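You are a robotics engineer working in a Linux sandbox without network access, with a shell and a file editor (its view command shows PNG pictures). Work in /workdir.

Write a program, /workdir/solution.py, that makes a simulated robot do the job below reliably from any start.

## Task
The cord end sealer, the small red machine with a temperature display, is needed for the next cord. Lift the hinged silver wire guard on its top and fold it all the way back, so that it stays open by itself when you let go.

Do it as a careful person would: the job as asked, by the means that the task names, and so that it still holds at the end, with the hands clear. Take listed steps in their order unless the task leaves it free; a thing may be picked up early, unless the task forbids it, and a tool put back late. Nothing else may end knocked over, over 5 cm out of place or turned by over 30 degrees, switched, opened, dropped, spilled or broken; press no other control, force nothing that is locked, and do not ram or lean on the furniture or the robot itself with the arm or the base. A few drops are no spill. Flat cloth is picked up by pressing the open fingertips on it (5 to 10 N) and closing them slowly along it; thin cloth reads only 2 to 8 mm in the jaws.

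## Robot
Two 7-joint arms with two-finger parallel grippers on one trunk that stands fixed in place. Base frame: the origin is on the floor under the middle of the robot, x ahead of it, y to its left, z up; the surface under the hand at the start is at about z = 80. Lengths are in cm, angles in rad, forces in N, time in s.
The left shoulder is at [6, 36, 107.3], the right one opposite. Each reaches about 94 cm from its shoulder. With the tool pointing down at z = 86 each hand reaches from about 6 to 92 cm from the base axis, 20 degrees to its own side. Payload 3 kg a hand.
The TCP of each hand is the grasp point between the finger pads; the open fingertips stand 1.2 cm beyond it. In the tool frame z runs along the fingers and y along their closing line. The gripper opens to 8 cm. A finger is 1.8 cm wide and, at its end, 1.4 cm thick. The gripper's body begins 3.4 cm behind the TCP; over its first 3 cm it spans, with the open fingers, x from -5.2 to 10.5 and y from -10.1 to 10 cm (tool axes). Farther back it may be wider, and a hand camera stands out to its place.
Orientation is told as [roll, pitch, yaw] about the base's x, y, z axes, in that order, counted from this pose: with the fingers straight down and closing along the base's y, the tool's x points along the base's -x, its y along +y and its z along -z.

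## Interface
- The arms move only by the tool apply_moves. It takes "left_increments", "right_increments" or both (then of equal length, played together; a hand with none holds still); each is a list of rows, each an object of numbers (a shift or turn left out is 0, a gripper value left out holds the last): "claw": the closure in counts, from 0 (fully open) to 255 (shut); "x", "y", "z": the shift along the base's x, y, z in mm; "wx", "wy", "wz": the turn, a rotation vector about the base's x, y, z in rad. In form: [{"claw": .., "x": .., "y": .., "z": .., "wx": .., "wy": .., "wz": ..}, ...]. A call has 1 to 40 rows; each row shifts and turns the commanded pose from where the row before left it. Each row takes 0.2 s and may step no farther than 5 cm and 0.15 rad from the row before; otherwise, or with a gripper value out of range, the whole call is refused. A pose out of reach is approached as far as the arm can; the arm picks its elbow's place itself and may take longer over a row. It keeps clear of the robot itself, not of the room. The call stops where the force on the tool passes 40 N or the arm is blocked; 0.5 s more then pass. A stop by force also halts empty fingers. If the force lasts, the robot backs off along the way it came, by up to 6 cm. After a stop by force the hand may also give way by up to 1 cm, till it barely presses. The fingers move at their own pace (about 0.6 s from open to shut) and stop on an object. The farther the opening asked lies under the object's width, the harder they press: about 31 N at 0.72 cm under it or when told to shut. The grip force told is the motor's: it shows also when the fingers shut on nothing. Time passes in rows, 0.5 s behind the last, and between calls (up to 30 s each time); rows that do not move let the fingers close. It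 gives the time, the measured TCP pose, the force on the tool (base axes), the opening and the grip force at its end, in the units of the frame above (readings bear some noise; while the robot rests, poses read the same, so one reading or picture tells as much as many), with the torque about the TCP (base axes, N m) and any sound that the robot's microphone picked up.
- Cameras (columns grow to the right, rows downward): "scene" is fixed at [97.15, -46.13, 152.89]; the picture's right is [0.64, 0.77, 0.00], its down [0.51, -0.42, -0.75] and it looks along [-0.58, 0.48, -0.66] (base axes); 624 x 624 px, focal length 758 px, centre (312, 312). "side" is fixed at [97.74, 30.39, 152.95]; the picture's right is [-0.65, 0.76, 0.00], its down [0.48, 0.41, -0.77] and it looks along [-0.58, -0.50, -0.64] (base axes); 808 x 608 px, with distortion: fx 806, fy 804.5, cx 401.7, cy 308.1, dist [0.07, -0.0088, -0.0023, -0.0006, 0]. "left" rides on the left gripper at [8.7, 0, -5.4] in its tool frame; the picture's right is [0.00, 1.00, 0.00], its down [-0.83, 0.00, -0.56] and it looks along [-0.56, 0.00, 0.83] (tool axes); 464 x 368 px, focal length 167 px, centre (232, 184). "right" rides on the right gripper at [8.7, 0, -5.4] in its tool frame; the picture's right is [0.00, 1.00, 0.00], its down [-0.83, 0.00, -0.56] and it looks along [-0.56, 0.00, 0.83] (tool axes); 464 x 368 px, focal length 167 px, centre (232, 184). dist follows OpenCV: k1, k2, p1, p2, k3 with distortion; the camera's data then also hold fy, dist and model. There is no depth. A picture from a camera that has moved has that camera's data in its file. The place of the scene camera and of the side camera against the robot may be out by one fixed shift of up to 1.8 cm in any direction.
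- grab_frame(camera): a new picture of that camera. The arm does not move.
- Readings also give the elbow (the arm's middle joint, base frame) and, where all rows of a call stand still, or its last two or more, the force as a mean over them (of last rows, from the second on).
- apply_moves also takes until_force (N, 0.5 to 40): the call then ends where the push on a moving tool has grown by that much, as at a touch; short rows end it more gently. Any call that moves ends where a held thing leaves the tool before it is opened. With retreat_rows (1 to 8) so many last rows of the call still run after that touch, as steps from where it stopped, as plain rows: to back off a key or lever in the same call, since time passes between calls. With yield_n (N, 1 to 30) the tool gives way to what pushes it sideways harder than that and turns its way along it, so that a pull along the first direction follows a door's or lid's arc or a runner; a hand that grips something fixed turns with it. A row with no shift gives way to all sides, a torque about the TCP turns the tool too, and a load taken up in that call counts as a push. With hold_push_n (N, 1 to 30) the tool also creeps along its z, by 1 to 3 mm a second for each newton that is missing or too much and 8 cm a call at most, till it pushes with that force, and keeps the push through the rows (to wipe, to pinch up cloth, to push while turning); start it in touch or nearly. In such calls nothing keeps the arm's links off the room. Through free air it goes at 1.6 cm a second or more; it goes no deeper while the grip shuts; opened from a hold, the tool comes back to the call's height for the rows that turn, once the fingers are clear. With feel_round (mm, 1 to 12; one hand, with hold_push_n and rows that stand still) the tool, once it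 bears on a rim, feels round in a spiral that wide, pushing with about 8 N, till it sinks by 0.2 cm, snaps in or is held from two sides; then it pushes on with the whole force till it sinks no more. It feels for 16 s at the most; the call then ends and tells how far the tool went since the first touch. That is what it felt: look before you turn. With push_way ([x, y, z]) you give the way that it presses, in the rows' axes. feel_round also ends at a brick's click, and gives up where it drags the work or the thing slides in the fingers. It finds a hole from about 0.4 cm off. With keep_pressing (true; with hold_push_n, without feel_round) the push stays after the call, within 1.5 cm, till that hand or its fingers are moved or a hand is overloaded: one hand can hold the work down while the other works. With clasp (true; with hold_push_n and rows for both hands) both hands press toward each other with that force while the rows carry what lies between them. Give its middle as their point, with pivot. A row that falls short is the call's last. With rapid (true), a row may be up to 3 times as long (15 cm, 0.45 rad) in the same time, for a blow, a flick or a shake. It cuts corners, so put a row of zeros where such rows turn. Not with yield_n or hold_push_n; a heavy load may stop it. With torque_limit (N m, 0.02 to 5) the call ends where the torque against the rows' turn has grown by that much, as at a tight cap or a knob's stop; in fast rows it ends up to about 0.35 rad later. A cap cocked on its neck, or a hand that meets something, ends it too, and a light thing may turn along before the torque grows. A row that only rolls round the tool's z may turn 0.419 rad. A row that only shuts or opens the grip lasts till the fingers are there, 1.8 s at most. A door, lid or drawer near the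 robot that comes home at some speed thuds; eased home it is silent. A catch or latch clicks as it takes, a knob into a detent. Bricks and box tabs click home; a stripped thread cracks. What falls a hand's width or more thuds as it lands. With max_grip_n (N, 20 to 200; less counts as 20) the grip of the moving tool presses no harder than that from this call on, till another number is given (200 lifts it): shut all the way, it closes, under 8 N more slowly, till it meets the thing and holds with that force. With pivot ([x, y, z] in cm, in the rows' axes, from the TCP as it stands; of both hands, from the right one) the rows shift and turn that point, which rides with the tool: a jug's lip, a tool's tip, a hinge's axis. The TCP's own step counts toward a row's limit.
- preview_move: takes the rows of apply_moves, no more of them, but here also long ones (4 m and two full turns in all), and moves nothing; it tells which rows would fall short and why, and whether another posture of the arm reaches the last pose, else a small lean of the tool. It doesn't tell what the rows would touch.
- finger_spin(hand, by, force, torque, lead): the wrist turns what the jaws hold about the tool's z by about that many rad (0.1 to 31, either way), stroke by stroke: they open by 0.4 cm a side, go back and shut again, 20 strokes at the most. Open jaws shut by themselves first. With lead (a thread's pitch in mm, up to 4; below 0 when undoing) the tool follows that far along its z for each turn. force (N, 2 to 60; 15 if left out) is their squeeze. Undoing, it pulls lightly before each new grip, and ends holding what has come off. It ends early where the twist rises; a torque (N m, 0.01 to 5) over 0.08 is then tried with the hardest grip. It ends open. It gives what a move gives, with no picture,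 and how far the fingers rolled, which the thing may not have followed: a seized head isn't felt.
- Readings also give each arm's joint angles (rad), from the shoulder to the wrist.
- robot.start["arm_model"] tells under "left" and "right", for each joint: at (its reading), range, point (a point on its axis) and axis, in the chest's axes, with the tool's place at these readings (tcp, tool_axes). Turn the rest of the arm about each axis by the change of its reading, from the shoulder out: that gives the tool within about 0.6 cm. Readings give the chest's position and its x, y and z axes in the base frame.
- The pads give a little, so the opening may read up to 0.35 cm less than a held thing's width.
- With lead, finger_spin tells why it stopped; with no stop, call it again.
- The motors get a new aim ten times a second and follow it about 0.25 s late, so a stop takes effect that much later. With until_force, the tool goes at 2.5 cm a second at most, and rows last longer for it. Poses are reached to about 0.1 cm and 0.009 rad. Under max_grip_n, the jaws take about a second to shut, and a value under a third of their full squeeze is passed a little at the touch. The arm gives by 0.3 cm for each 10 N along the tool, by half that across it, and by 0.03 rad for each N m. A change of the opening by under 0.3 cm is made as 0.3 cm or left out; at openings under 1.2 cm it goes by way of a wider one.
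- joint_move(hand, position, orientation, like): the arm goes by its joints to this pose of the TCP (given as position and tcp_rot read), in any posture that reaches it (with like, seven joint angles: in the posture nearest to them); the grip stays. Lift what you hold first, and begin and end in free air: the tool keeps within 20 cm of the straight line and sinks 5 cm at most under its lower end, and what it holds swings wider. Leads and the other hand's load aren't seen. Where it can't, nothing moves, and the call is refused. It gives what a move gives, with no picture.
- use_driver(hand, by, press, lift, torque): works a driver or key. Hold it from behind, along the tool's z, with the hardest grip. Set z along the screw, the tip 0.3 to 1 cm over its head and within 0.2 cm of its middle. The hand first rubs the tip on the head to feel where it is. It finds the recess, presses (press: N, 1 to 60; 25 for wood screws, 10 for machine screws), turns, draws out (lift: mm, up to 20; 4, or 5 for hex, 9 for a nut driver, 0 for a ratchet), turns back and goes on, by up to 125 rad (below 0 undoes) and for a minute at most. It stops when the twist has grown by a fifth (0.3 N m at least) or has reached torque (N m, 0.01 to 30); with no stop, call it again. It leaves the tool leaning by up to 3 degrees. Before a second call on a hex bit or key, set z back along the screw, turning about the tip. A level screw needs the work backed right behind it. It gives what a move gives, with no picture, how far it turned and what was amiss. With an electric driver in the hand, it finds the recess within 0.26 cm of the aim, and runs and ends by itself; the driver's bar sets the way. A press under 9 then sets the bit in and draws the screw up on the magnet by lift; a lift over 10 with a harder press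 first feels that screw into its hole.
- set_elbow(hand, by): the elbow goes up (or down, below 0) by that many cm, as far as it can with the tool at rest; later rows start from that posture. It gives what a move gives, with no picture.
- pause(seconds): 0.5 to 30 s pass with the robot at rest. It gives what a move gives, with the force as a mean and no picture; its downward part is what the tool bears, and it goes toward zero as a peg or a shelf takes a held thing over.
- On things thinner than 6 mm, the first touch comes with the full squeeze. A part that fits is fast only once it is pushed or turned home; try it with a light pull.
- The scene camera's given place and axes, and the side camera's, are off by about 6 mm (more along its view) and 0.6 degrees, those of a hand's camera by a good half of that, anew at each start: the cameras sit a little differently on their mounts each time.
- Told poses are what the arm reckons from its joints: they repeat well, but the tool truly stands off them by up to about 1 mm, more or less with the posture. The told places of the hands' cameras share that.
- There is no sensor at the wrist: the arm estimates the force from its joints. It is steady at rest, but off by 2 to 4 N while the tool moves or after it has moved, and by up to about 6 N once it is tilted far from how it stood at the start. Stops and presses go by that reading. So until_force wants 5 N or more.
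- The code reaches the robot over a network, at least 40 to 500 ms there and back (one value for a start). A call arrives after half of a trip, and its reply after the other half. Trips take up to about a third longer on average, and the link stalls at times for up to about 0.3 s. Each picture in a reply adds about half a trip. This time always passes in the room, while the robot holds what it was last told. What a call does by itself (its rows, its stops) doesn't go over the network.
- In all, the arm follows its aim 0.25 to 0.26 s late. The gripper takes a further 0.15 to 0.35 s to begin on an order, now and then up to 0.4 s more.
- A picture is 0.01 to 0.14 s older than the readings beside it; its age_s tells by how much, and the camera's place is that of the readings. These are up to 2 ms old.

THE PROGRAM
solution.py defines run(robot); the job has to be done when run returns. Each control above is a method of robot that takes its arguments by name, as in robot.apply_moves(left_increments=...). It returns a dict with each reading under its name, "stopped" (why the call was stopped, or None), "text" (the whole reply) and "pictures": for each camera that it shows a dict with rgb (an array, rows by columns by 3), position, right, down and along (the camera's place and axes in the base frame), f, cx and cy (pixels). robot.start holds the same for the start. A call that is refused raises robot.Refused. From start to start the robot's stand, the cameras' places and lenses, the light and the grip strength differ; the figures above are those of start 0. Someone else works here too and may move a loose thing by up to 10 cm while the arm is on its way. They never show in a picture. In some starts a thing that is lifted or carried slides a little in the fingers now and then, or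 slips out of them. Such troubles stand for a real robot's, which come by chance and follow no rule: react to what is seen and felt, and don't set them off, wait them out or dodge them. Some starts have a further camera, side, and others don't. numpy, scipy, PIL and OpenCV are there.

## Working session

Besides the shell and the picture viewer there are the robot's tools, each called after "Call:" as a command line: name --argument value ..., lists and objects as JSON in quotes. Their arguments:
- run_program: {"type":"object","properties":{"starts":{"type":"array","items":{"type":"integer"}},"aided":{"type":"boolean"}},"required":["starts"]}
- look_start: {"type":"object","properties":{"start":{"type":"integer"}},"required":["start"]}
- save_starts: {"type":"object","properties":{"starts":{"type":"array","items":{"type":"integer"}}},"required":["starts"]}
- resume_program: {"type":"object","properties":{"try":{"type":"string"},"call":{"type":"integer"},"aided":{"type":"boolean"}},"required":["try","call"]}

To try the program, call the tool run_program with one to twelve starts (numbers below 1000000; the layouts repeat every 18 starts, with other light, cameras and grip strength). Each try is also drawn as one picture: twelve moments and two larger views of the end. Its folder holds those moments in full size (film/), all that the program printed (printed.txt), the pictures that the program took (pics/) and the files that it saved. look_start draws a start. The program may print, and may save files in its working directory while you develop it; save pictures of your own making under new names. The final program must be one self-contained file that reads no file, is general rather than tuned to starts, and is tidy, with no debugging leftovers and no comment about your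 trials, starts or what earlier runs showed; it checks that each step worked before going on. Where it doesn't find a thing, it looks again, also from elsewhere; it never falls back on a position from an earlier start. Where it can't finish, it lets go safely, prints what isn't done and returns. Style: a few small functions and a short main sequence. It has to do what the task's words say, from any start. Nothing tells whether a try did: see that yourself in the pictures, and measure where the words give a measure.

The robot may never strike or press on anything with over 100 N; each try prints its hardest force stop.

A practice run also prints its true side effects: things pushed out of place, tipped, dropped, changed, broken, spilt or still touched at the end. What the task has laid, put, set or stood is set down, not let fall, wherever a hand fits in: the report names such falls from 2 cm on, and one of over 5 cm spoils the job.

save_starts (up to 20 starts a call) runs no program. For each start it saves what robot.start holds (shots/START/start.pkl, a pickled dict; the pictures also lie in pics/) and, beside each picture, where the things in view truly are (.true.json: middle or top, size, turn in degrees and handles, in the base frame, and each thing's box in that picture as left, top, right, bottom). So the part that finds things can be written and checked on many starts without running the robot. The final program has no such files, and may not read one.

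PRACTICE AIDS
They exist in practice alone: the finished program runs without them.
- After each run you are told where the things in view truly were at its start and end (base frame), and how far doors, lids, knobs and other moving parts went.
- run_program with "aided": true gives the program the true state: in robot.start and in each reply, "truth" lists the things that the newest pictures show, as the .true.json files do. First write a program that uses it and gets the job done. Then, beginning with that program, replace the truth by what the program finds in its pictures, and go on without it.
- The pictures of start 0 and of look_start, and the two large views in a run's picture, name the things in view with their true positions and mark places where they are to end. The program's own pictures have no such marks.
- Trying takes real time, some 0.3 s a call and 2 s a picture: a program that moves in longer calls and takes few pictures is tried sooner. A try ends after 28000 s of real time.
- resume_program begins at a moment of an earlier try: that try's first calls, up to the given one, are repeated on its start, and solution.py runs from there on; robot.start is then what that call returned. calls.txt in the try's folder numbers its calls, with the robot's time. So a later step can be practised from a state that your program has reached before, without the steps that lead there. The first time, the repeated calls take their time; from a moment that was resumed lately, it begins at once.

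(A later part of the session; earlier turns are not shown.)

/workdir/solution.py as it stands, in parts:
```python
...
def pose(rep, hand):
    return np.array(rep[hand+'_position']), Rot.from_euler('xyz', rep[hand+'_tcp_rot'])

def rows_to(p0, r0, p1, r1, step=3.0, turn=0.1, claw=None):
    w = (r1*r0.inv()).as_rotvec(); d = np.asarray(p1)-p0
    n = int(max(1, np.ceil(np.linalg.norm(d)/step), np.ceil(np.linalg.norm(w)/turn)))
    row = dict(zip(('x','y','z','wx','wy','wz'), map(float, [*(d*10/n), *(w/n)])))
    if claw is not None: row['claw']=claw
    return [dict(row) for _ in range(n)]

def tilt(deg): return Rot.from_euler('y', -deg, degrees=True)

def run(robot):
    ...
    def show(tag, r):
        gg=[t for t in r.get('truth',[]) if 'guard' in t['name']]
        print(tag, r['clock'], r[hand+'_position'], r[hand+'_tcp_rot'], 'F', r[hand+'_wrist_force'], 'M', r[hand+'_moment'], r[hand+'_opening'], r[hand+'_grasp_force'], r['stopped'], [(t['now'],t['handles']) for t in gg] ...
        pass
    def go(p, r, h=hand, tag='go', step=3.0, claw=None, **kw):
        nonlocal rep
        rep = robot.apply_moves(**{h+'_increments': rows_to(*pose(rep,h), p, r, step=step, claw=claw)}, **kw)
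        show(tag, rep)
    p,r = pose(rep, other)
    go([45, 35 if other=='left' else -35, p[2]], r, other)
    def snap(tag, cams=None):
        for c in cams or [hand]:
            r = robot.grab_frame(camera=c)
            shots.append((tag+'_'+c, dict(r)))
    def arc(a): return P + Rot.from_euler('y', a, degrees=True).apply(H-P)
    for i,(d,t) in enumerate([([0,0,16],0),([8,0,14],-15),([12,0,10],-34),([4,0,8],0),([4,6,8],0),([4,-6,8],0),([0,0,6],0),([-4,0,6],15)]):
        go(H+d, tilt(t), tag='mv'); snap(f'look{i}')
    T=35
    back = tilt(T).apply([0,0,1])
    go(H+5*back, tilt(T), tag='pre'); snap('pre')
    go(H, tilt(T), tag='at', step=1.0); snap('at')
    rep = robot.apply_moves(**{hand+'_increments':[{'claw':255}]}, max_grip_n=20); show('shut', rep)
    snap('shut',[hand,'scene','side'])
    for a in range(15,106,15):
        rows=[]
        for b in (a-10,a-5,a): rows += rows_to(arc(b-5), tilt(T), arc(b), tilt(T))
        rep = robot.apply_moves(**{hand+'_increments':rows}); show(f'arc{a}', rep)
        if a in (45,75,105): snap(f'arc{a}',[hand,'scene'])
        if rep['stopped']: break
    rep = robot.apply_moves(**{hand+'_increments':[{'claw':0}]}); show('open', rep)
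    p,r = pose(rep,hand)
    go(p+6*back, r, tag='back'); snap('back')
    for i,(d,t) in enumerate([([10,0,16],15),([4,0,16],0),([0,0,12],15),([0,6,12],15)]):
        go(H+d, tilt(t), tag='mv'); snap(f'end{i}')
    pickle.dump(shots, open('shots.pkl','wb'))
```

Call:
run_program --starts '[2]' --aided true

```text
start 2: the program ran to its end; ended at 40 s after 49 calls; force stops 0; side effects: none; picture: runs/003_start2/film.png
truly, at the start (base frame, cm): sealer's wire guard middle [69.8, -2.5, 88.2], turned to -0.0 degrees (shut 0.0, open 105.0); press lever middle [73.0, -30.5, 107.0], turned to -0.0 degrees (shut 0.0, open 72.0); press ram middle [69.5, -27.0, 93.0], slid to 0.0 (shut -0.1, open 2.4); scale's ON key middle [61.3, 21.5, 83.8], slid to -0.0 (shut 0.0, open 0.4); scale's ZERO key middle [61.3, 18.7, 83.8], slid to -0.0 (shut 0.0, open 0.4); pliers middle [59.2, -31.6, 80.8], turned -87.0 degrees; scale's gram and metre key middle [61.3, 15.9, 83.8], slid to -0.0 (shut 0.0, open 0.4); sealer's switch middle [63.2, -5.4, 85.8], slid to 0.0 (shut 0.0, open 1.6); scale pan middle [72.9, 22.5, 84.1], slid to -0.0 (shut -0.2, open 0.8); cord scale middle [69.5, 22.5, 81.5], turned -90.0 degrees; winder's crank middle [70.0, -50.2, 88.6], turned to -0.0 degrees (shut 0.0, open 360.0); counter's reset key middle [61.7, -51.5, 84.2], slid to -0.0 (shut 0.0, open 0.4)
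truly, at the end (base frame, cm): sealer's wire guard middle [80.5, -2.5, 91.8], turned to 105.0 degrees (shut 0.0, open 105.0); sealer's switch middle [63.2, -5.4, 85.8], slid to 0.0 (shut 0.0, open 1.6); scale's gram and metre key middle [61.3, 15.9, 83.8], slid to -0.0 (shut 0.0, open 0.4); scale's ZERO key middle [61.3, 18.7, 83.8], slid to -0.0 (shut 0.0, open 0.4); scale's ON key middle [61.3, 21.5, 83.8], slid to -0.0 (shut 0.0, open 0.4); scale pan middle [72.9, 22.5, 84.1], slid to -0.0 (shut -0.2, open 0.8); cord scale middle [69.5, 22.5, 81.5], turned -90.0 degrees; jig's thumb screw middle [90.5, 14.6, 85.8], turned to 0.0 degrees (shut 0.0, open 90.0); press ram middle [69.5, -27.0, 93.0], slid to 0.0 (shut -0.1, open 2.4); jig's sliding post middle [90.6, 15.5, 82.9], slid to 0.0 (shut 0.0, open 8.0); press lever middle [73.0, -30.5, 107.0], turned to -0.0 degrees (shut 0.0, open 72.0); bracelet jig middle [90.5, 19.5, 83.1], turned -90.0 degrees; royal blue cord length middle [94.2, -11.7, 80.2]; red and white cord length middle [93.0, -14.5, 80.2]; pliers middle [59.2, -31.6, 80.8], turned -87.0 degrees; forest green cord length middle [95.0, -18.2, 80.2]
truly, parts that move: sealer's wire guard turns from 0 (shut) to 105 (open) degrees: -0 at the start, -0 to 105 on the way, 105 at the end; press lever turns from 0 (shut) to 72 (open) degrees: -0 at the start, -0 to -0 on the way, -0 at the end; press ram slides from -1 (shut) to 24 (open) mm: 0 at the start, 0 to 0 on the way, 0 at the end; scale's ON key slides from 0 (shut) to 4 (open) mm: -0 at the start, -0 to -0 on the way, -0 at the end; scale's ZERO key slides from 0 (shut) to 4 (open) mm: -0 at the start, -0 to -0 on the way, -0 at the end; scale's gram and metre key slides from 0 (shut) to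 4 (open) mm: -0 at the start, -0 to -0 on the way, -0 at the end; sealer's switch slides from 0 (shut) to 16 (open) mm: 0 at the start, 0 to 0 on the way, 0 at the end; scale pan slides from -2 (shut) to 8 (open) mm: -0 at the start, -0 to -0 on the way, -0 at the end
.0, [[66.1, -2.5, 90.1]])] []
mv 15.1 [62.08, -2.58, 96.09] [-0.002, -0.256, 0.002] F [1.6, -0.8, -0.4] M [0.2, 0.09, -0.14] 7.99 0.0 None [(-0.0, [[66.1, -2.5, 90.1]])] []
pre 16.7 [63.25, -2.49, 94.19] [0.004, -0.613, 0.004] F [2.2, -0.6, 0.7] M [0.22, 0.2, 0.02] 7.99 0.1 None [(-0.0, [[66.1, -2.5, 90.1]])] []
at 18.5 [66.12, -2.52, 90.15] [0.004, -0.609, -0.007] F [2.4, -0.8, -0.3] M [0.23, 0.19, 0.04] 7.99 0.1 None [(-0.0, [[66.1, -2.5, 90.1]])] []
shut 21.2 [66.11, -2.51, 90.08] [0.004, -0.609, -0.007] F [2.4, -1.2, -0.7] M [0.24, 0.15, 0.08] 4.97 16.4 None [(-0.0, [[66.1, -2.5, 90.1]])] []
arc15 23.0 [67.58, -2.49, 92.68] [0.0, -0.609, -0.005] F [2.7, -2.6, -0.7] M [0.13, 0.29, -0.05] 4.97 16.9 None [(15.3, [[67.6, -2.5, 92.7]])] []
arc30 24.2 [69.59, -2.49, 94.72] [0.0, -0.607, -0.003] F [3.4, -2.9, -2.0] M [0.11, 0.25, 0.03] 4.97 15.9 None [(30.0, [[69.6, -2.5, 94.7]])] []
arc45 25.5 [72.13, -2.51, 96.2] [-0.002, -0.607, -0.001] F [3.7, -3.2, -2.3] M [0.1, 0.19, -0.05] 4.97 16.2 None [(45.2, [[72.2, -2.5, 96.2]])] []
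arc60 27.1 [74.91, -2.5, 96.98] [-0.002, -0.607, -0.001] F [1.2, -4.8, -4.1] M [0.38, 0.06, 0.18] 4.97 15.7 None [(59.9, [[74.9, -2.5, 97.0]])] []
arc75 28.3 [77.85, -2.5, 97.03] [-0.004, -0.607, -0.002] F [1.1, -2.6, -2.8] M [0.07, 0.14, 0.02] 4.97 16.3 None [(75.1, [[77.9, -2.5, 97.0]])] []
arc90 29.9 [80.66, -2.51, 96.32] [-0.002, -0.607, -0.002] F [-0.1, -3.1, -4.0] M [0.13, 0.21, -0.11] 4.97 16.2 None [(89.8, [[80.7, -2.5, 96.3]])] []
arc105 31.1 [83.17, -2.51, 94.94] [-0.002, -0.607, -0.002] F [1.4, -4.2, -2.6] M [0.09, 0.33, 0.06] 4.97 16.2 None [(104.6, [[83.2, -2.5, 94.9]])] []
open 32.7 [83.26, -2.48, 94.9] [-0.002, -0.609, -0.002] F [3.3, -1.1, 1.0] M [0.2, 0.26, 0.09] 7.96 0.2 None [(105.0, [[83.2, -2.5, 94.9]])] []
back 33.7 [79.85, -2.5, 99.79] [-0.002, -0.609, -0.004] F [2.1, -1.6, -0.5] M [0.19, 0.21, 0.11] 7.96 0.1 None [(105.0, [[83.2, -2.5, 94.9]])] []
mv 35.4 [76.1, -2.47, 106.17] [0.0, -0.263, 0.003] F [1.8, -1.6, -0.2] M [0.25, 0.13, -0.04] 7.96 0.0 None [(105.0, [[83.2, -2.5, 94.9]])] []
mv 36.8 [69.98, -2.49, 106.13] [-0.002, -0.007, -0.005] F [-0.1, -0.7, -1.0] M [0.25, -0.1, 0.02] 7.96 0.0 None [(105.0, [[83.2, -2.5, 94.9]])] []
mv 38.2 [66.14, -2.51, 102.02] [0.002, -0.258, 0.004] F [3.0, -1.1, 0.7] M [0.28, 0.3, -0.06] 7.96 0.3 None [(105.0, [[83.2, -2.5, 94.9]])] []
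mv 39.6 [66.21, 3.43, 102.18] [0.0, -0.255, -0.003] F [1.0, -2.0, -0.5] M [0.34, 0.01, -0.03] 7.96 0.1 None [(105.0, [[83.2, -2.5, 94.9]])] []
```

```bash
cd /workdir; cat > dev/mont.py <<'E'
import pickle,sys
from PIL import Image, ImageDraw
def mont(items,out,cols=3,w=464,h=368):
    rows=(len(items)+cols-1)//cols
    im=Image.new('RGB',(w*cols,h*rows))
    for i,(tag,rgb) in enumerate(items):
        t=Image.fromarray(rgb); t=t.resize((w,h),Image.LANCZOS) if t.size!=(w,h) else t
        ImageDraw.Draw(t).text((3,3),str(tag),fill=(255,255,0))
        im.paste(t,((i%cols)*w,(i//cols)*h))
    im.save(out)
E
python3 -c "
import sys;sys.path.insert(0,'dev')
from mont import *
sh=pickle.load(open('runs/003_start2/shots.pkl','rb'))
it=[(t,list(r['pictures'].values())[0]['rgb']) for t,r in sh if t.endswith('right')]
print([t for t,_ in it]); print({k:v for k,v in sh[0][1].items() if k not in('pictures','truth')})
mont(it[:12],'/tmp/a.png');mont(it[12:],'/tmp/b.png')
"
```

```text
['look0_right', 'look1_right', 'look2_right', 'look3_right', 'look4_right', 'look5_right', 'look6_right', 'look7_right', 'pre_right', 'at_right', 'shut_right', 'arc45_right', 'arc75_right', 'arc105_right', 'back_right', 'end0_right', 'end1_right', 'end2_right', 'end3_right']
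{'stopped': None, 'text': 'taken', 'taken': ''}
```

View /tmp/a.png

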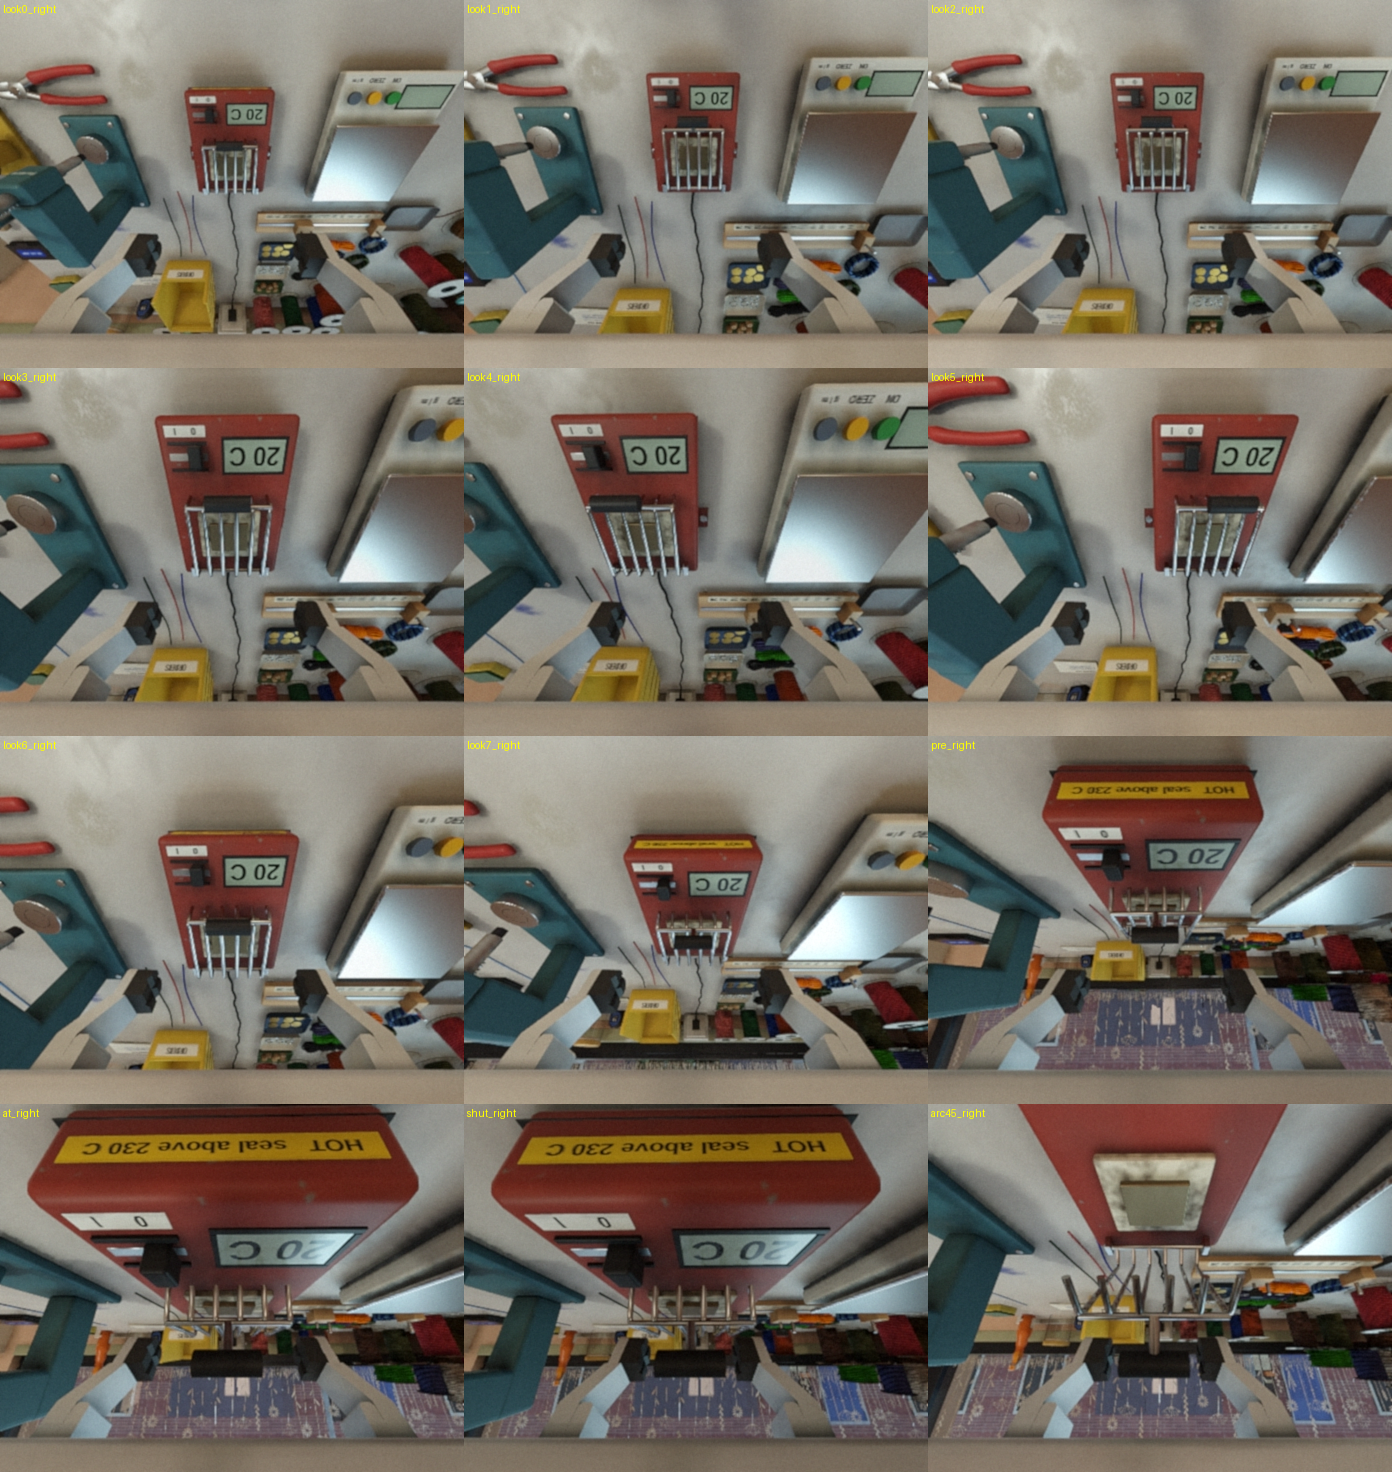

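View /tmp/b.png

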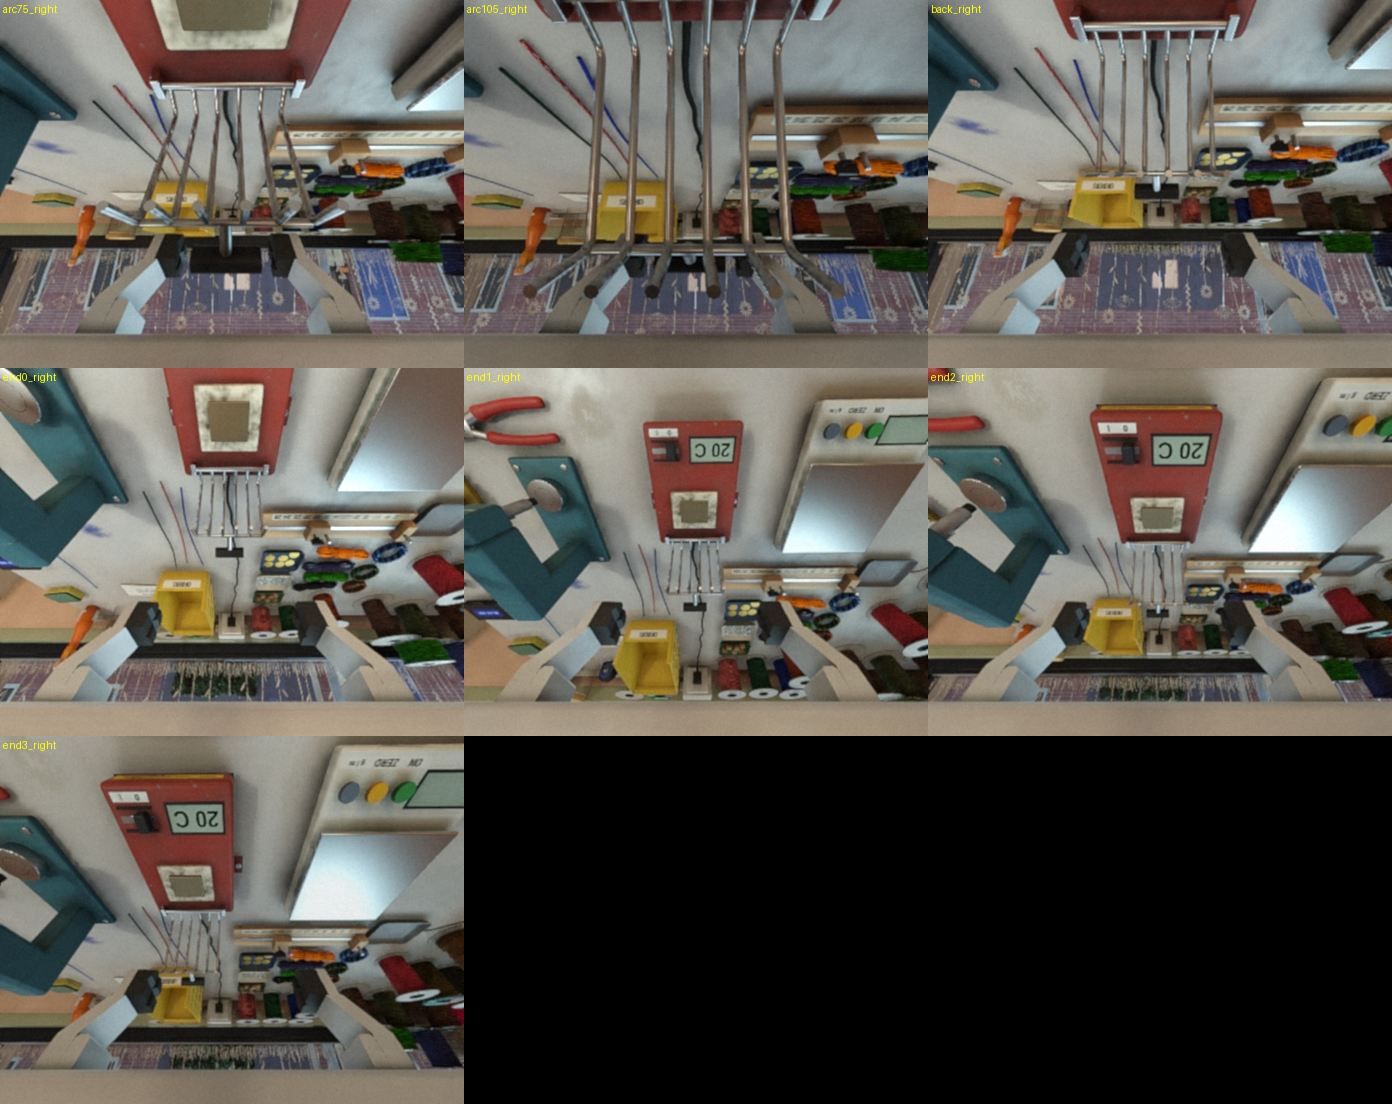

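```bash
cd /workdir; cat > dev/rect.py <<'E'
import pickle,sys,numpy as np,cv2
sys.path.insert(0,'dev')
from PIL import Image, ImageDraw
def project(c,P):
    d=P-c['position']; z=d@c['along']; x=d@c['right']/z; y=d@c['down']/z
    return np.stack([c['cx']+c['f']*x, c['cy']+c.get('fy',c['f'])*y],-1)
sh=dict(pickle.load(open('runs/003_start2/shots.pkl','rb')))
cams={k:list(v['pictures'].values())[0] for k,v in sh.items()}
print(cams['look3_right']['f'])
S=30
def rect(c,z):
    xs=np.arange(58,81,1/S); ys=np.arange(-10.5,5.5,1/S)
    X,Y=np.meshgrid(xs,ys,indexing='ij')
    uv=project(c,np.stack([X,Y,np.full_like(X,z)],-1)).astype(np.float32)-0.5
    im=Image.fromarray(cv2.remap(c['rgb'],uv[...,0],uv[...,1],cv2.INTER_CUBIC))
    d=ImageDraw.Draw(im)
    for x in range(58,81): d.line([(0,(x-58)*S),(8,(x-58)*S)],fill='yellow'); d.text((10,(x-58)*S-5),str(x),fill='blue')
    for y in range(-8,9): d.line([((y+8)*S,0),((y+8)*S,8)],fill='yellow'); d.text(((y+8)*S-4,10),str(y),fill='blue')
    return np.array(im)
top=np.hstack([rect(cams[k],85.1) for k in('look3_right','look4_right','end1_right')])
Image.fromarray(top).save('/tmp/a.png')
for z in np.arange(84,86.6,0.25):
    a,b=[rect(cams[k],z)[3*S:7*S,3*S:13*S].astype(float) for k in('look4_right','look5_right')]
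    print(z,np.abs(a-b)[:,5*S:].mean().round(1))
E
python3 dev/rect.py
```

```text
167.1
84.0 24.6
84.25 25.4
84.5 26.5
84.75 24.0
85.0 17.0
85.25 12.9
85.5 22.3
85.75 28.0
86.0 27.9
86.25 27.0
86.5 27.9
```

View /tmp/a.png

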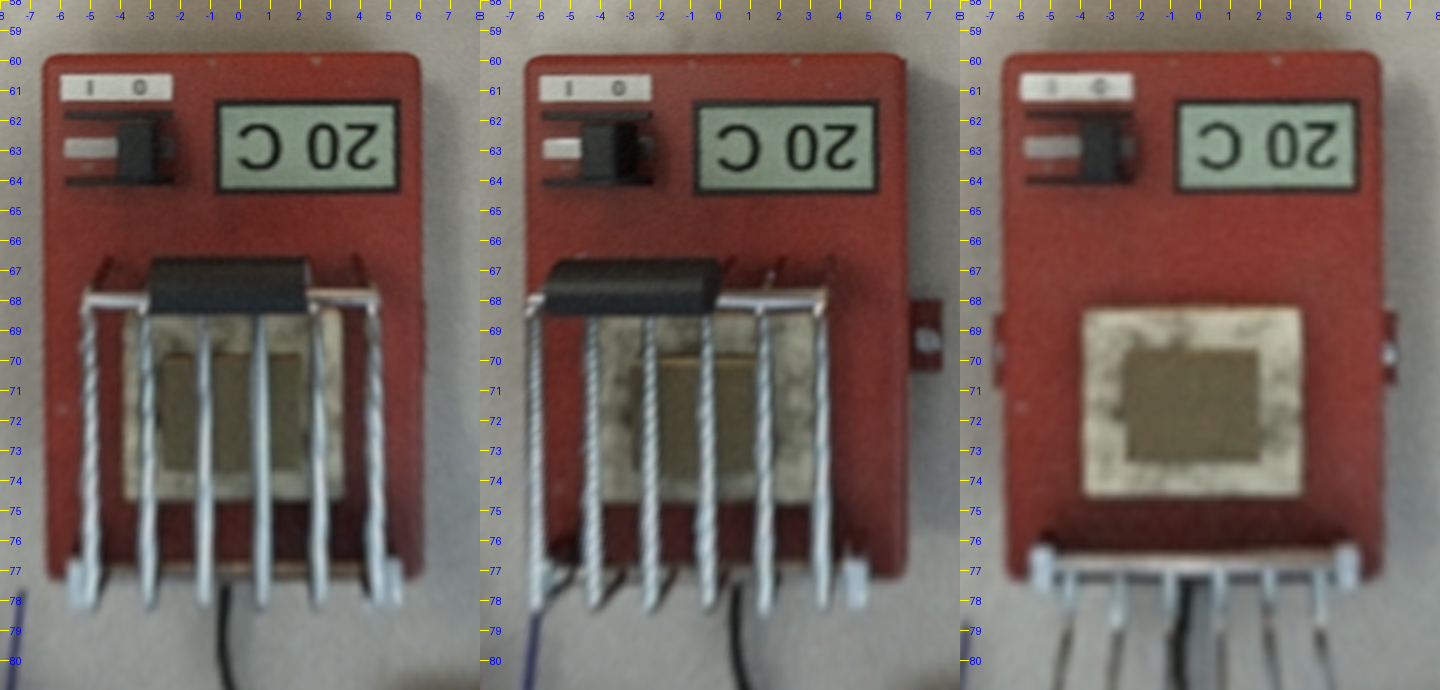

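```bash
cd /workdir; python3 - <<'E'
s=open('solution.py').read()
a=s.index("    def snap(")
s=s[:a]+'''    def arc(a): return P + Rot.from_euler('y', a, degrees=True).apply(H-P)
    T=30
    back = tilt(T).apply([0,0,1]); tx = tilt(T).apply([-1,0,0])
    def brief(tag):
        gg=[t for t in rep['truth'] if 'guard' in t['name']][0]
        p,r=pose(rep,hand); d=np.array(gg['handles'][0])-p
        print('  ',tag,'ang',gg['now'],'handle in tool x,y,z %.2f %.2f %.2f'%(d@tx,d[1],-d@back),'F',rep[hand+'_wrist_force'],'open',rep[hand+'_opening'],rep[hand+'_grasp_force'],rep['stopped'], rep.get('sound'))
    def show(*a): pass
    go(H+[0,0,12], tilt(0))
    for dx,dy,dz in [(0,0,0),(0.6,0,0),(-0.6,0,0),(0,0,0.6),(0,0,-0.6),(0,0.6,0),(0.85,0,0),(-0.85,0,0),(0,0,-0.9),(0,0,0.9),(0.5,0,-0.7),(0,0,-1.15)]:
        off=dx*tx-dz*back+[0,dy,0]
        print('offset',dx,dy,dz)
        go(H+off+4*back, tilt(T), claw=0)
        go(H+off, tilt(T), step=1.0, until_force=8); brief('at')
        rep = robot.apply_moves(**{hand+'_increments':[{'claw':255}]}, max_grip_n=20); brief('shut')
        if rep[hand+'_opening']>4.3:
            def sw(a0,a1,**kw):
                nonlocal rep
                A=np.linspace(a0,a1,int(abs(a1-a0)/5)+1); rows=[]
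                for a,b in zip(A,A[1:]): rows += rows_to(arc(a), tilt(T), arc(b), tilt(T))
                rep = robot.apply_moves(**{hand+'_increments':rows},**kw); brief(f'arc{a1}')
            sw(0,95)
            sw(95,115,until_force=8)
            gg=[t for t in rep['truth'] if 'guard' in t['name']][0]
            sw(gg['now'],0)
        rep = robot.apply_moves(**{hand+'_increments':[{'claw':0}]})
        p,r=pose(rep,hand); go(p+4*back,r); brief('left')
        if [t for t in rep['truth'] if 'guard' in t['name']][0]['now']>5: break
'''
open('solution.py','w').write(s)
E
```

```text
(no output)
```

Call:
run_program --starts '[3]' --aided true

```text
start 3: the program ran to its end; ended at 157 s after 58 calls; force stops 1, the hardest at 53 N; side effects: none; picture: runs/004_start3/film.png
truly, at the start (base frame, cm): sealer's wire guard middle [74.8, 2.5, 88.2], turned to -0.0 degrees (shut 0.0, open 105.0); press lever middle [78.0, -25.5, 107.0], turned to -0.0 degrees (shut 0.0, open 72.0); press ram middle [74.5, -22.0, 93.0], slid to 0.0 (shut -0.1, open 2.4); scale's ZERO key middle [66.3, 23.7, 83.8], slid to -0.0 (shut 0.0, open 0.4); scale's ON key middle [66.3, 26.5, 83.8], slid to -0.0 (shut 0.0, open 0.4); scale's gram and metre key middle [66.3, 20.9, 83.8], slid to -0.0 (shut 0.0, open 0.4); scale pan middle [77.9, 27.5, 84.1], slid to -0.0 (shut -0.2, open 0.8); pliers middle [64.2, -26.6, 80.8], turned -87.0 degrees; sealer's switch middle [68.2, -0.4, 85.8], slid to 0.0 (shut 0.0, open 1.6); cord scale middle [74.5, 27.5, 81.5], turned -90.0 degrees; jig's thumb screw middle [95.5, 19.6, 85.8], turned to 0.0 degrees (shut 0.0, open 90.0); counter's reset key middle [66.7, -46.5, 84.2], slid to -0.0 (shut 0.0, open 0.4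); winder's crank middle [75.0, -45.2, 88.6], turned to -0.0 degrees (shut 0.0, open 360.0); jig's sliding post middle [95.6, 20.5, 82.9], slid to 0.0 (shut 0.0, open 8.0)
truly, at the end (base frame, cm): sealer's wire guard middle [80.4, 2.5, 92.9], turned to 62.5 degrees (shut 0.0, open 105.0); sealer's switch middle [68.2, -0.4, 85.8], slid to 0.0 (shut 0.0, open 1.6); press ram middle [74.5, -22.0, 93.0], slid to 0.0 (shut -0.1, open 2.4); scale's gram and metre key middle [66.3, 20.9, 83.8], slid to -0.0 (shut 0.0, open 0.4); scale's ZERO key middle [66.3, 23.7, 83.8], slid to -0.0 (shut 0.0, open 0.4); jig's thumb screw middle [95.5, 19.6, 85.8], turned to 0.0 degrees (shut 0.0, open 90.0); press lever middle [78.0, -25.5, 107.0], turned to -0.0 degrees (shut 0.0, open 72.0); scale pan middle [77.9, 27.5, 84.1], slid to -0.0 (shut -0.2, open 0.8); scale's ON key middle [66.3, 26.5, 83.8], slid to -0.0 (shut 0.0, open 0.4); jig's sliding post middle [95.6, 20.5, 82.9], slid to 0.0 (shut 0.0, open 8.0); cord scale middle [74.5, 27.5, 81.5], turned -90.0 degrees; royal blue cord length middle [99.2, -6.7, 80.2]; red and white cord length middle [98.0, -9.5, 80.2]; forest green cord length middle [100.0, -13.2, 80.2]; bracelet jig middle [95.5, 24.5, 83.1], turned -90.0 degrees; pliers middle [64.2, -26.6, 80.8], turned -87.0 degrees
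truly, parts that move: sealer's wire guard turns from 0 (shut) to 105 (open) degrees: -0 at the start, -0 to 105 on the way, 62.5 at the end; press lever turns from 0 (shut) to 72 (open) degrees: -0 at the start, -0 to -0 on the way, -0 at the end; press ram slides from -1 (shut) to 24 (open) mm: 0 at the start, 0 to 0 on the way, 0 at the end; scale's ZERO key slides from 0 (shut) to 4 (open) mm: -0 at the start, -0 to -0 on the way, -0 at the end; scale's ON key slides from 0 (shut) to 4 (open) mm: -0 at the start, -0 to -0 on the way, -0 at the end; scale's gram and metre key slides from 0 (shut) to 4 (open) mm: -0 at the start, -0 to -0 on the way, -0 at the end; scale pan slides from -2 (shut) to 8 (open) mm: -0 at the start, -0 to -0 on the way, -0 at the end; sealer's switch slides from 0 (shut) to 16 (open) mm: 0 at the start, 0 to 0 on the way, 0 at the end
z 4.79 -0.17 4.83 F [0.1, 0.3, -0.6] open 8.0 0.1 None None
offset 0 0 -0.6
   at ang -0.0 handle in tool x,y,z 0.10 0.01 0.55 F [-0.1, -1.0, 0.5] open 8.0 0.1 None None
   shut ang -0.0 handle in tool x,y,z 0.08 0.02 0.54 F [0.0, -0.7, 0.4] open 4.96 17.3 None None
   arc95 ang 95.4 handle in tool x,y,z -0.04 0.02 0.49 F [-2.1, -1.4, -0.7] open 4.96 16.7 None None
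   arc115 ang 104.5 handle in tool x,y,z 0.09 0.04 0.44 F [-1.5, 0.3, 0.0] open 4.92 18.1 stopped in row 3 (left hand): the force on the tool changed by as much as was asked; the commanded pose now lies on the row's line, as far along as the tool got None
   arc0 ang -0.0 handle in tool x,y,z 0.15 0.04 0.41 F [0.3, 0.9, 0.7] open 4.92 18.1 None None
   left ang -0.0 handle in tool x,y,z 0.04 0.00 4.37 F [0.9, 0.8, -0.5] open 8.0 0.1 None None
offset 0 0.6 0
   at ang -0.0 handle in tool x,y,z -0.02 -0.63 -0.02 F [-0.7, 0.9, -0.3] open 8.0 0.0 None None
   shut ang 0.1 handle in tool x,y,z -0.02 0.03 0.04 F [0.7, -10.3, -0.1] open 4.96 17.8 None None
   arc95 ang 94.2 handle in tool x,y,z -0.07 0.00 0.08 F [-0.4, -8.9, 1.8] open 4.96 17.7 None None
   arc115 ang 103.9 handle in tool x,y,z 0.13 0.03 -0.07 F [1.3, -0.1, 1.3] open 4.96 17.2 stopped in row 3 (left hand): the force on the tool changed by as much as was asked; the commanded pose now lies on the row's line, as far along as the tool got None
   arc0 ang -0.0 handle in tool x,y,z 0.21 0.02 -0.13 F [4.4, -2.4, 0.7] open 4.94 18.2 None None
   left ang -0.0 handle in tool x,y,z 0.04 -0.03 3.82 F [-0.8, 0.6, 0.3] open 8.0 0.0 None None
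offset 0.85 0 0
   at ang -0.0 handle in tool x,y,z -0.88 -0.01 -0.01 F [-1.2, -0.7, 0.7] open 8.0 0.1 None None
   shut ang 0.0 handle in tool x,y,z -0.91 0.02 -0.02 F [-0.6, -0.8, 0.9] open 4.96 18.4 None None
   arc95 ang 96.8 handle in tool x,y,z -1.05 0.04 0.24 F [-0.2, -0.2, 0.4] open 4.86 17.0 None None
   arc115 ang 105.0 handle in tool x,y,z -1.08 0.04 0.19 F [-2.3, 0.8, -0.4] open 4.85 18.4 stopped in row 3 (left hand): the force on the tool changed by as much as was asked; the commanded pose now lies on the row's line, as far along as the tool got None
   arc0 ang 60.6 handle in tool x,y,z -1.32 0.02 -0.01 F [1.1, 4.3, 1.6] open 4.35 19.8 stopped in row 11 (left hand): the force on the tool passed its limit at 53 N (the readings are from after the stop); the commanded pose is now the measured one None
   left ang 62.5 handle in tool x,y,z -1.41 -0.07 4.09 F [-0.3, -0.4, -1.6] open 8.0 0.0 None None
```

```bash
cd /workdir; cat $(ls -d runs/* | tail -1)/printed.txt | cut -c1-220
```

```text
go 2.2 [65.12, 25.07, 115.21] [0.0, -0.002, 0.0] F [0.1, 0.0, 0.4] M [-0.08, -0.05, -0.11] 8.0 0.0 None [(-0.0, [[71.1, 2.5, 90.1]])] []
offset 0 0 0
   at ang -0.0 handle in tool x,y,z -0.05 0.03 -0.03 F [-1.5, 0.4, 0.5] open 8.0 0.1 None None
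   shut ang 0.0 handle in tool x,y,z -0.07 0.04 -0.05 F [0.2, 0.6, 1.3] open 4.96 17.1 None None
   arc95 ang 94.9 handle in tool x,y,z -0.14 0.03 -0.05 F [-2.9, 0.9, -1.7] open 4.96 17.3 None None
   arc115 ang 103.8 handle in tool x,y,z 0.05 0.03 -0.20 F [-0.7, -0.6, -0.5] open 4.92 16.2 stopped in row 4 (left hand): the force on the tool changed by as much as was asked; the commanded pose now lies on the row's l
   arc0 ang -0.0 handle in tool x,y,z 0.07 0.02 -0.25 F [-1.6, 1.3, 3.3] open 4.9 18.4 None None
   left ang -0.0 handle in tool x,y,z 0.07 0.02 3.75 F [-0.9, 0.0, 0.6] open 8.0 0.0 None None
offset 0.6 0 0
   at ang -0.0 handle in tool x,y,z -0.67 -0.02 0.03 F [-0.5, 1.2, 1.2] open 8.0 0.1 None None
   shut ang -0.0 handle in tool x,y,z -0.65 0.01 0.02 F [-0.3, 2.0, -0.3] open 4.96 17.0 None None
   arc95 ang 95.2 handle in tool x,y,z -0.64 0.01 -0.00 F [-1.8, -1.8, 0.4] open 4.96 17.1 None None
   arc115 ang 104.4 handle in tool x,y,z -0.52 0.04 -0.06 F [1.3, -1.8, 1.6] open 4.94 17.1 stopped in row 3 (left hand): the force on the tool changed by as much as was asked; the commanded pose now lies on the row's li
   arc0 ang -0.0 handle in tool x,y,z -0.42 0.01 -0.17 F [6.2, -3.2, 0.7] open 4.92 18.5 None None
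   left ang -0.0 handle in tool x,y,z -0.64 -0.01 3.82 F [-0.4, 0.3, -0.2] open 8.0 0.1 None None
offset -0.6 0 0
   at ang -0.0 handle in tool x,y,z 0.56 0.06 -0.02 F [-1.6, 1.2, 1.2] open 8.0 0.1 None None
   shut ang -0.0 handle in tool x,y,z 0.56 0.02 -0.01 F [-1.3, 1.3, 1.2] open 4.96 16.6 None None
   arc95 ang 95.2 handle in tool x,y,z 0.52 0.03 -0.07 F [-2.9, 1.7, -1.3] open 4.96 16.9 None None
   arc115 ang 105.0 handle in tool x,y,z 0.55 0.04 -0.10 F [-4.6, 0.2, 0.0] open 4.96 17.0 None None
   arc0 ang -0.0 handle in tool x,y,z 0.58 0.03 -0.06 F [0.7, -2.7, 1.4] open 4.96 16.2 None None
   left ang -0.0 handle in tool x,y,z 0.58 -0.01 3.88 F [0.3, 0.1, -0.4] open 8.0 0.1 None None
offset 0 0 0.6
   at ang -0.0 handle in tool x,y,z -0.09 -0.02 -0.57 F [-0.1, -0.3, 2.3] open 8.0 0.0 None None
   shut ang 0.0 handle in tool x,y,z -0.09 0.02 -0.56 F [-0.5, 0.0, 2.4] open 4.98 18.9 None None
   arc95 ang 94.7 handle in tool x,y,z -0.01 0.02 -0.56 F [-2.9, 0.7, -0.2] open 4.98 19.2 None None
   arc115 ang 104.4 handle in tool x,y,z 0.02 0.03 -0.66 F [0.8, -0.3, -0.8] open 4.96 17.9 stopped in row 4 (left hand): the force on the tool changed by as much as was asked; the commanded pose now lies on the row's li
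   arc0 ang 25.1 handle in tool x,y,z 0.45 0.02 -1.25 F [4.8, -1.6, 0.7] open 2.93 18.5 stopped in row 15 (left hand): the held thing left the tool; the commanded pose is now the measured one None
   left ang -0.0 handle in tool x,y,z 4.79 -0.17 4.83 F [0.1, 0.3, -0.6] open 8.0 0.1 None None
offset 0 0 -0.6
   at ang -0.0 handle in tool x,y,z 0.10 0.01 0.55 F [-0.1, -1.0, 0.5] open 8.0 0.1 None None
   shut ang -0.0 handle in tool x,y,z 0.08 0.02 0.54 F [0.0, -0.7, 0.4] open 4.96 17.3 None None
   arc95 ang 95.4 handle in tool x,y,z -0.04 0.02 0.49 F [-2.1, -1.4, -0.7] open 4.96 16.7 None None
   arc115 ang 104.5 handle in tool x,y,z 0.09 0.04 0.44 F [-1.5, 0.3, 0.0] open 4.92 18.1 stopped in row 3 (left hand): the force on the tool changed by as much as was asked; the commanded pose now lies on the row's line
   arc0 ang -0.0 handle in tool x,y,z 0.15 0.04 0.41 F [0.3, 0.9, 0.7] open 4.92 18.1 None None
   left ang -0.0 handle in tool x,y,z 0.04 0.00 4.37 F [0.9, 0.8, -0.5] open 8.0 0.1 None None
offset 0 0.6 0
   at ang -0.0 handle in tool x,y,z -0.02 -0.63 -0.02 F [-0.7, 0.9, -0.3] open 8.0 0.0 None None
   shut ang 0.1 handle in tool x,y,z -0.02 0.03 0.04 F [0.7, -10.3, -0.1] open 4.96 17.8 None None
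   arc95 ang 94.2 handle in tool x,y,z -0.07 0.00 0.08 F [-0.4, -8.9, 1.8] open 4.96 17.7 None None
   arc115 ang 103.9 handle in tool x,y,z 0.13 0.03 -0.07 F [1.3, -0.1, 1.3] open 4.96 17.2 stopped in row 3 (left hand): the force on the tool changed by as much as was asked; the commanded pose now lies on the row's lin
   arc0 ang -0.0 handle in tool x,y,z 0.21 0.02 -0.13 F [4.4, -2.4, 0.7] open 4.94 18.2 None None
   left ang -0.0 handle in tool x,y,z 0.04 -0.03 3.82 F [-0.8, 0.6, 0.3] open 8.0 0.0 None None
offset 0.85 0 0
   at ang -0.0 handle in tool x,y,z -0.88 -0.01 -0.01 F [-1.2, -0.7, 0.7] open 8.0 0.1 None None
   shut ang 0.0 handle in tool x,y,z -0.91 0.02 -0.02 F [-0.6, -0.8, 0.9] open 4.96 18.4 None None
   arc95 ang 96.8 handle in tool x,y,z -1.05 0.04 0.24 F [-0.2, -0.2, 0.4] open 4.86 17.0 None None
   arc115 ang 105.0 handle in tool x,y,z -1.08 0.04 0.19 F [-2.3, 0.8, -0.4] open 4.85 18.4 stopped in row 3 (left hand): the force on the tool changed by as much as was asked; the commanded pose now lies on the row's li
   arc0 ang 60.6 handle in tool x,y,z -1.32 0.02 -0.01 F [1.1, 4.3, 1.6] open 4.35 19.8 stopped in row 11 (left hand): the force on the tool passed its limit at 53 N (the readings are from after the stop); the commanded 
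   left ang 62.5 handle in tool x,y,z -1.41 -0.07 4.09 F [-0.3, -0.4, -1.6] open 8.0 0.0 None None
```

```bash
cd /workdir; python3 - <<'E'
s=open('solution.py').read()
a=s.index("    p,r = pose(rep, other)")
s=s[:a]+'''    def show(*a): pass
    def snap(tag):
        r = robot.grab_frame(camera=hand)
        gg=[t for t in r['truth'] if 'guard' in t['name']]
        shots.append((tag, r['pictures'][hand], pose(rep,hand)[0], rep[hand+'_tcp_rot'], gg[0]['now'] if gg else None))
    def arc(a): return P + Rot.from_euler('y', a, degrees=True).apply(H-P)
    def yaw(a): return Rot.from_euler('z', a, degrees=True)
    p,r = pose(rep, other)
    go([45, 35 if other=='left' else -35, p[2]], r, other, step=4.5)
    p,r = pose(rep, hand)
    go([48,p[1],p[2]], r, step=4.5); go([48,H[1],p[2]], r, step=4.5)
    go(H+[4,0,16], tilt(0), step=4.5); snap('high')
    go(H+[2,5,11], yaw(40)); snap('yawp')
    go(H+[2,-5,11], yaw(-40)); snap('yawm')
    go(H+[3,0,10], tilt(0)); snap('low')
    T=30
    back = tilt(T).apply([0,0,1])
    go(H+5*back, tilt(T)); snap('pre')
    go(H, tilt(T), step=1.0)
    rep = robot.apply_moves(**{hand+'_increments':[{'claw':255}]}, max_grip_n=20)
    end = [105,105,70,105,80,60][int(rep[hand+'_joint angles'][0]*1000)%6]
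    A=np.linspace(0,end,int(end/5)+1); rows=[]
    for a,b in zip(A,A[1:]): rows += rows_to(arc(a), tilt(T), arc(b), tilt(T))
    rep = robot.apply_moves(**{hand+'_increments':rows}); st=rep['stopped']
    rep = robot.apply_moves(**{hand+'_increments':[{'claw':0}]})
    p,r=pose(rep,hand); go(p+7*back,r)
    go(H+[9,0,17], tilt(15)); snap('end_fwd')
    go(H+[4,0,16], tilt(0)); snap('end_high')
    print(hand,end,st,shots[-1][-1])
    pickle.dump(dict(H=H,P=P,hand=hand,shots=shots,start=dict(robot.start)), open('shots.pkl','wb'))
'''
s=s.replace("        show(tag, rep)\n","        if rep['stopped']: print(rep['stopped'])\n")
open('solution.py','w').write(s)
E
cp solution.py dev/collect.py
```

```text
(no output)
```

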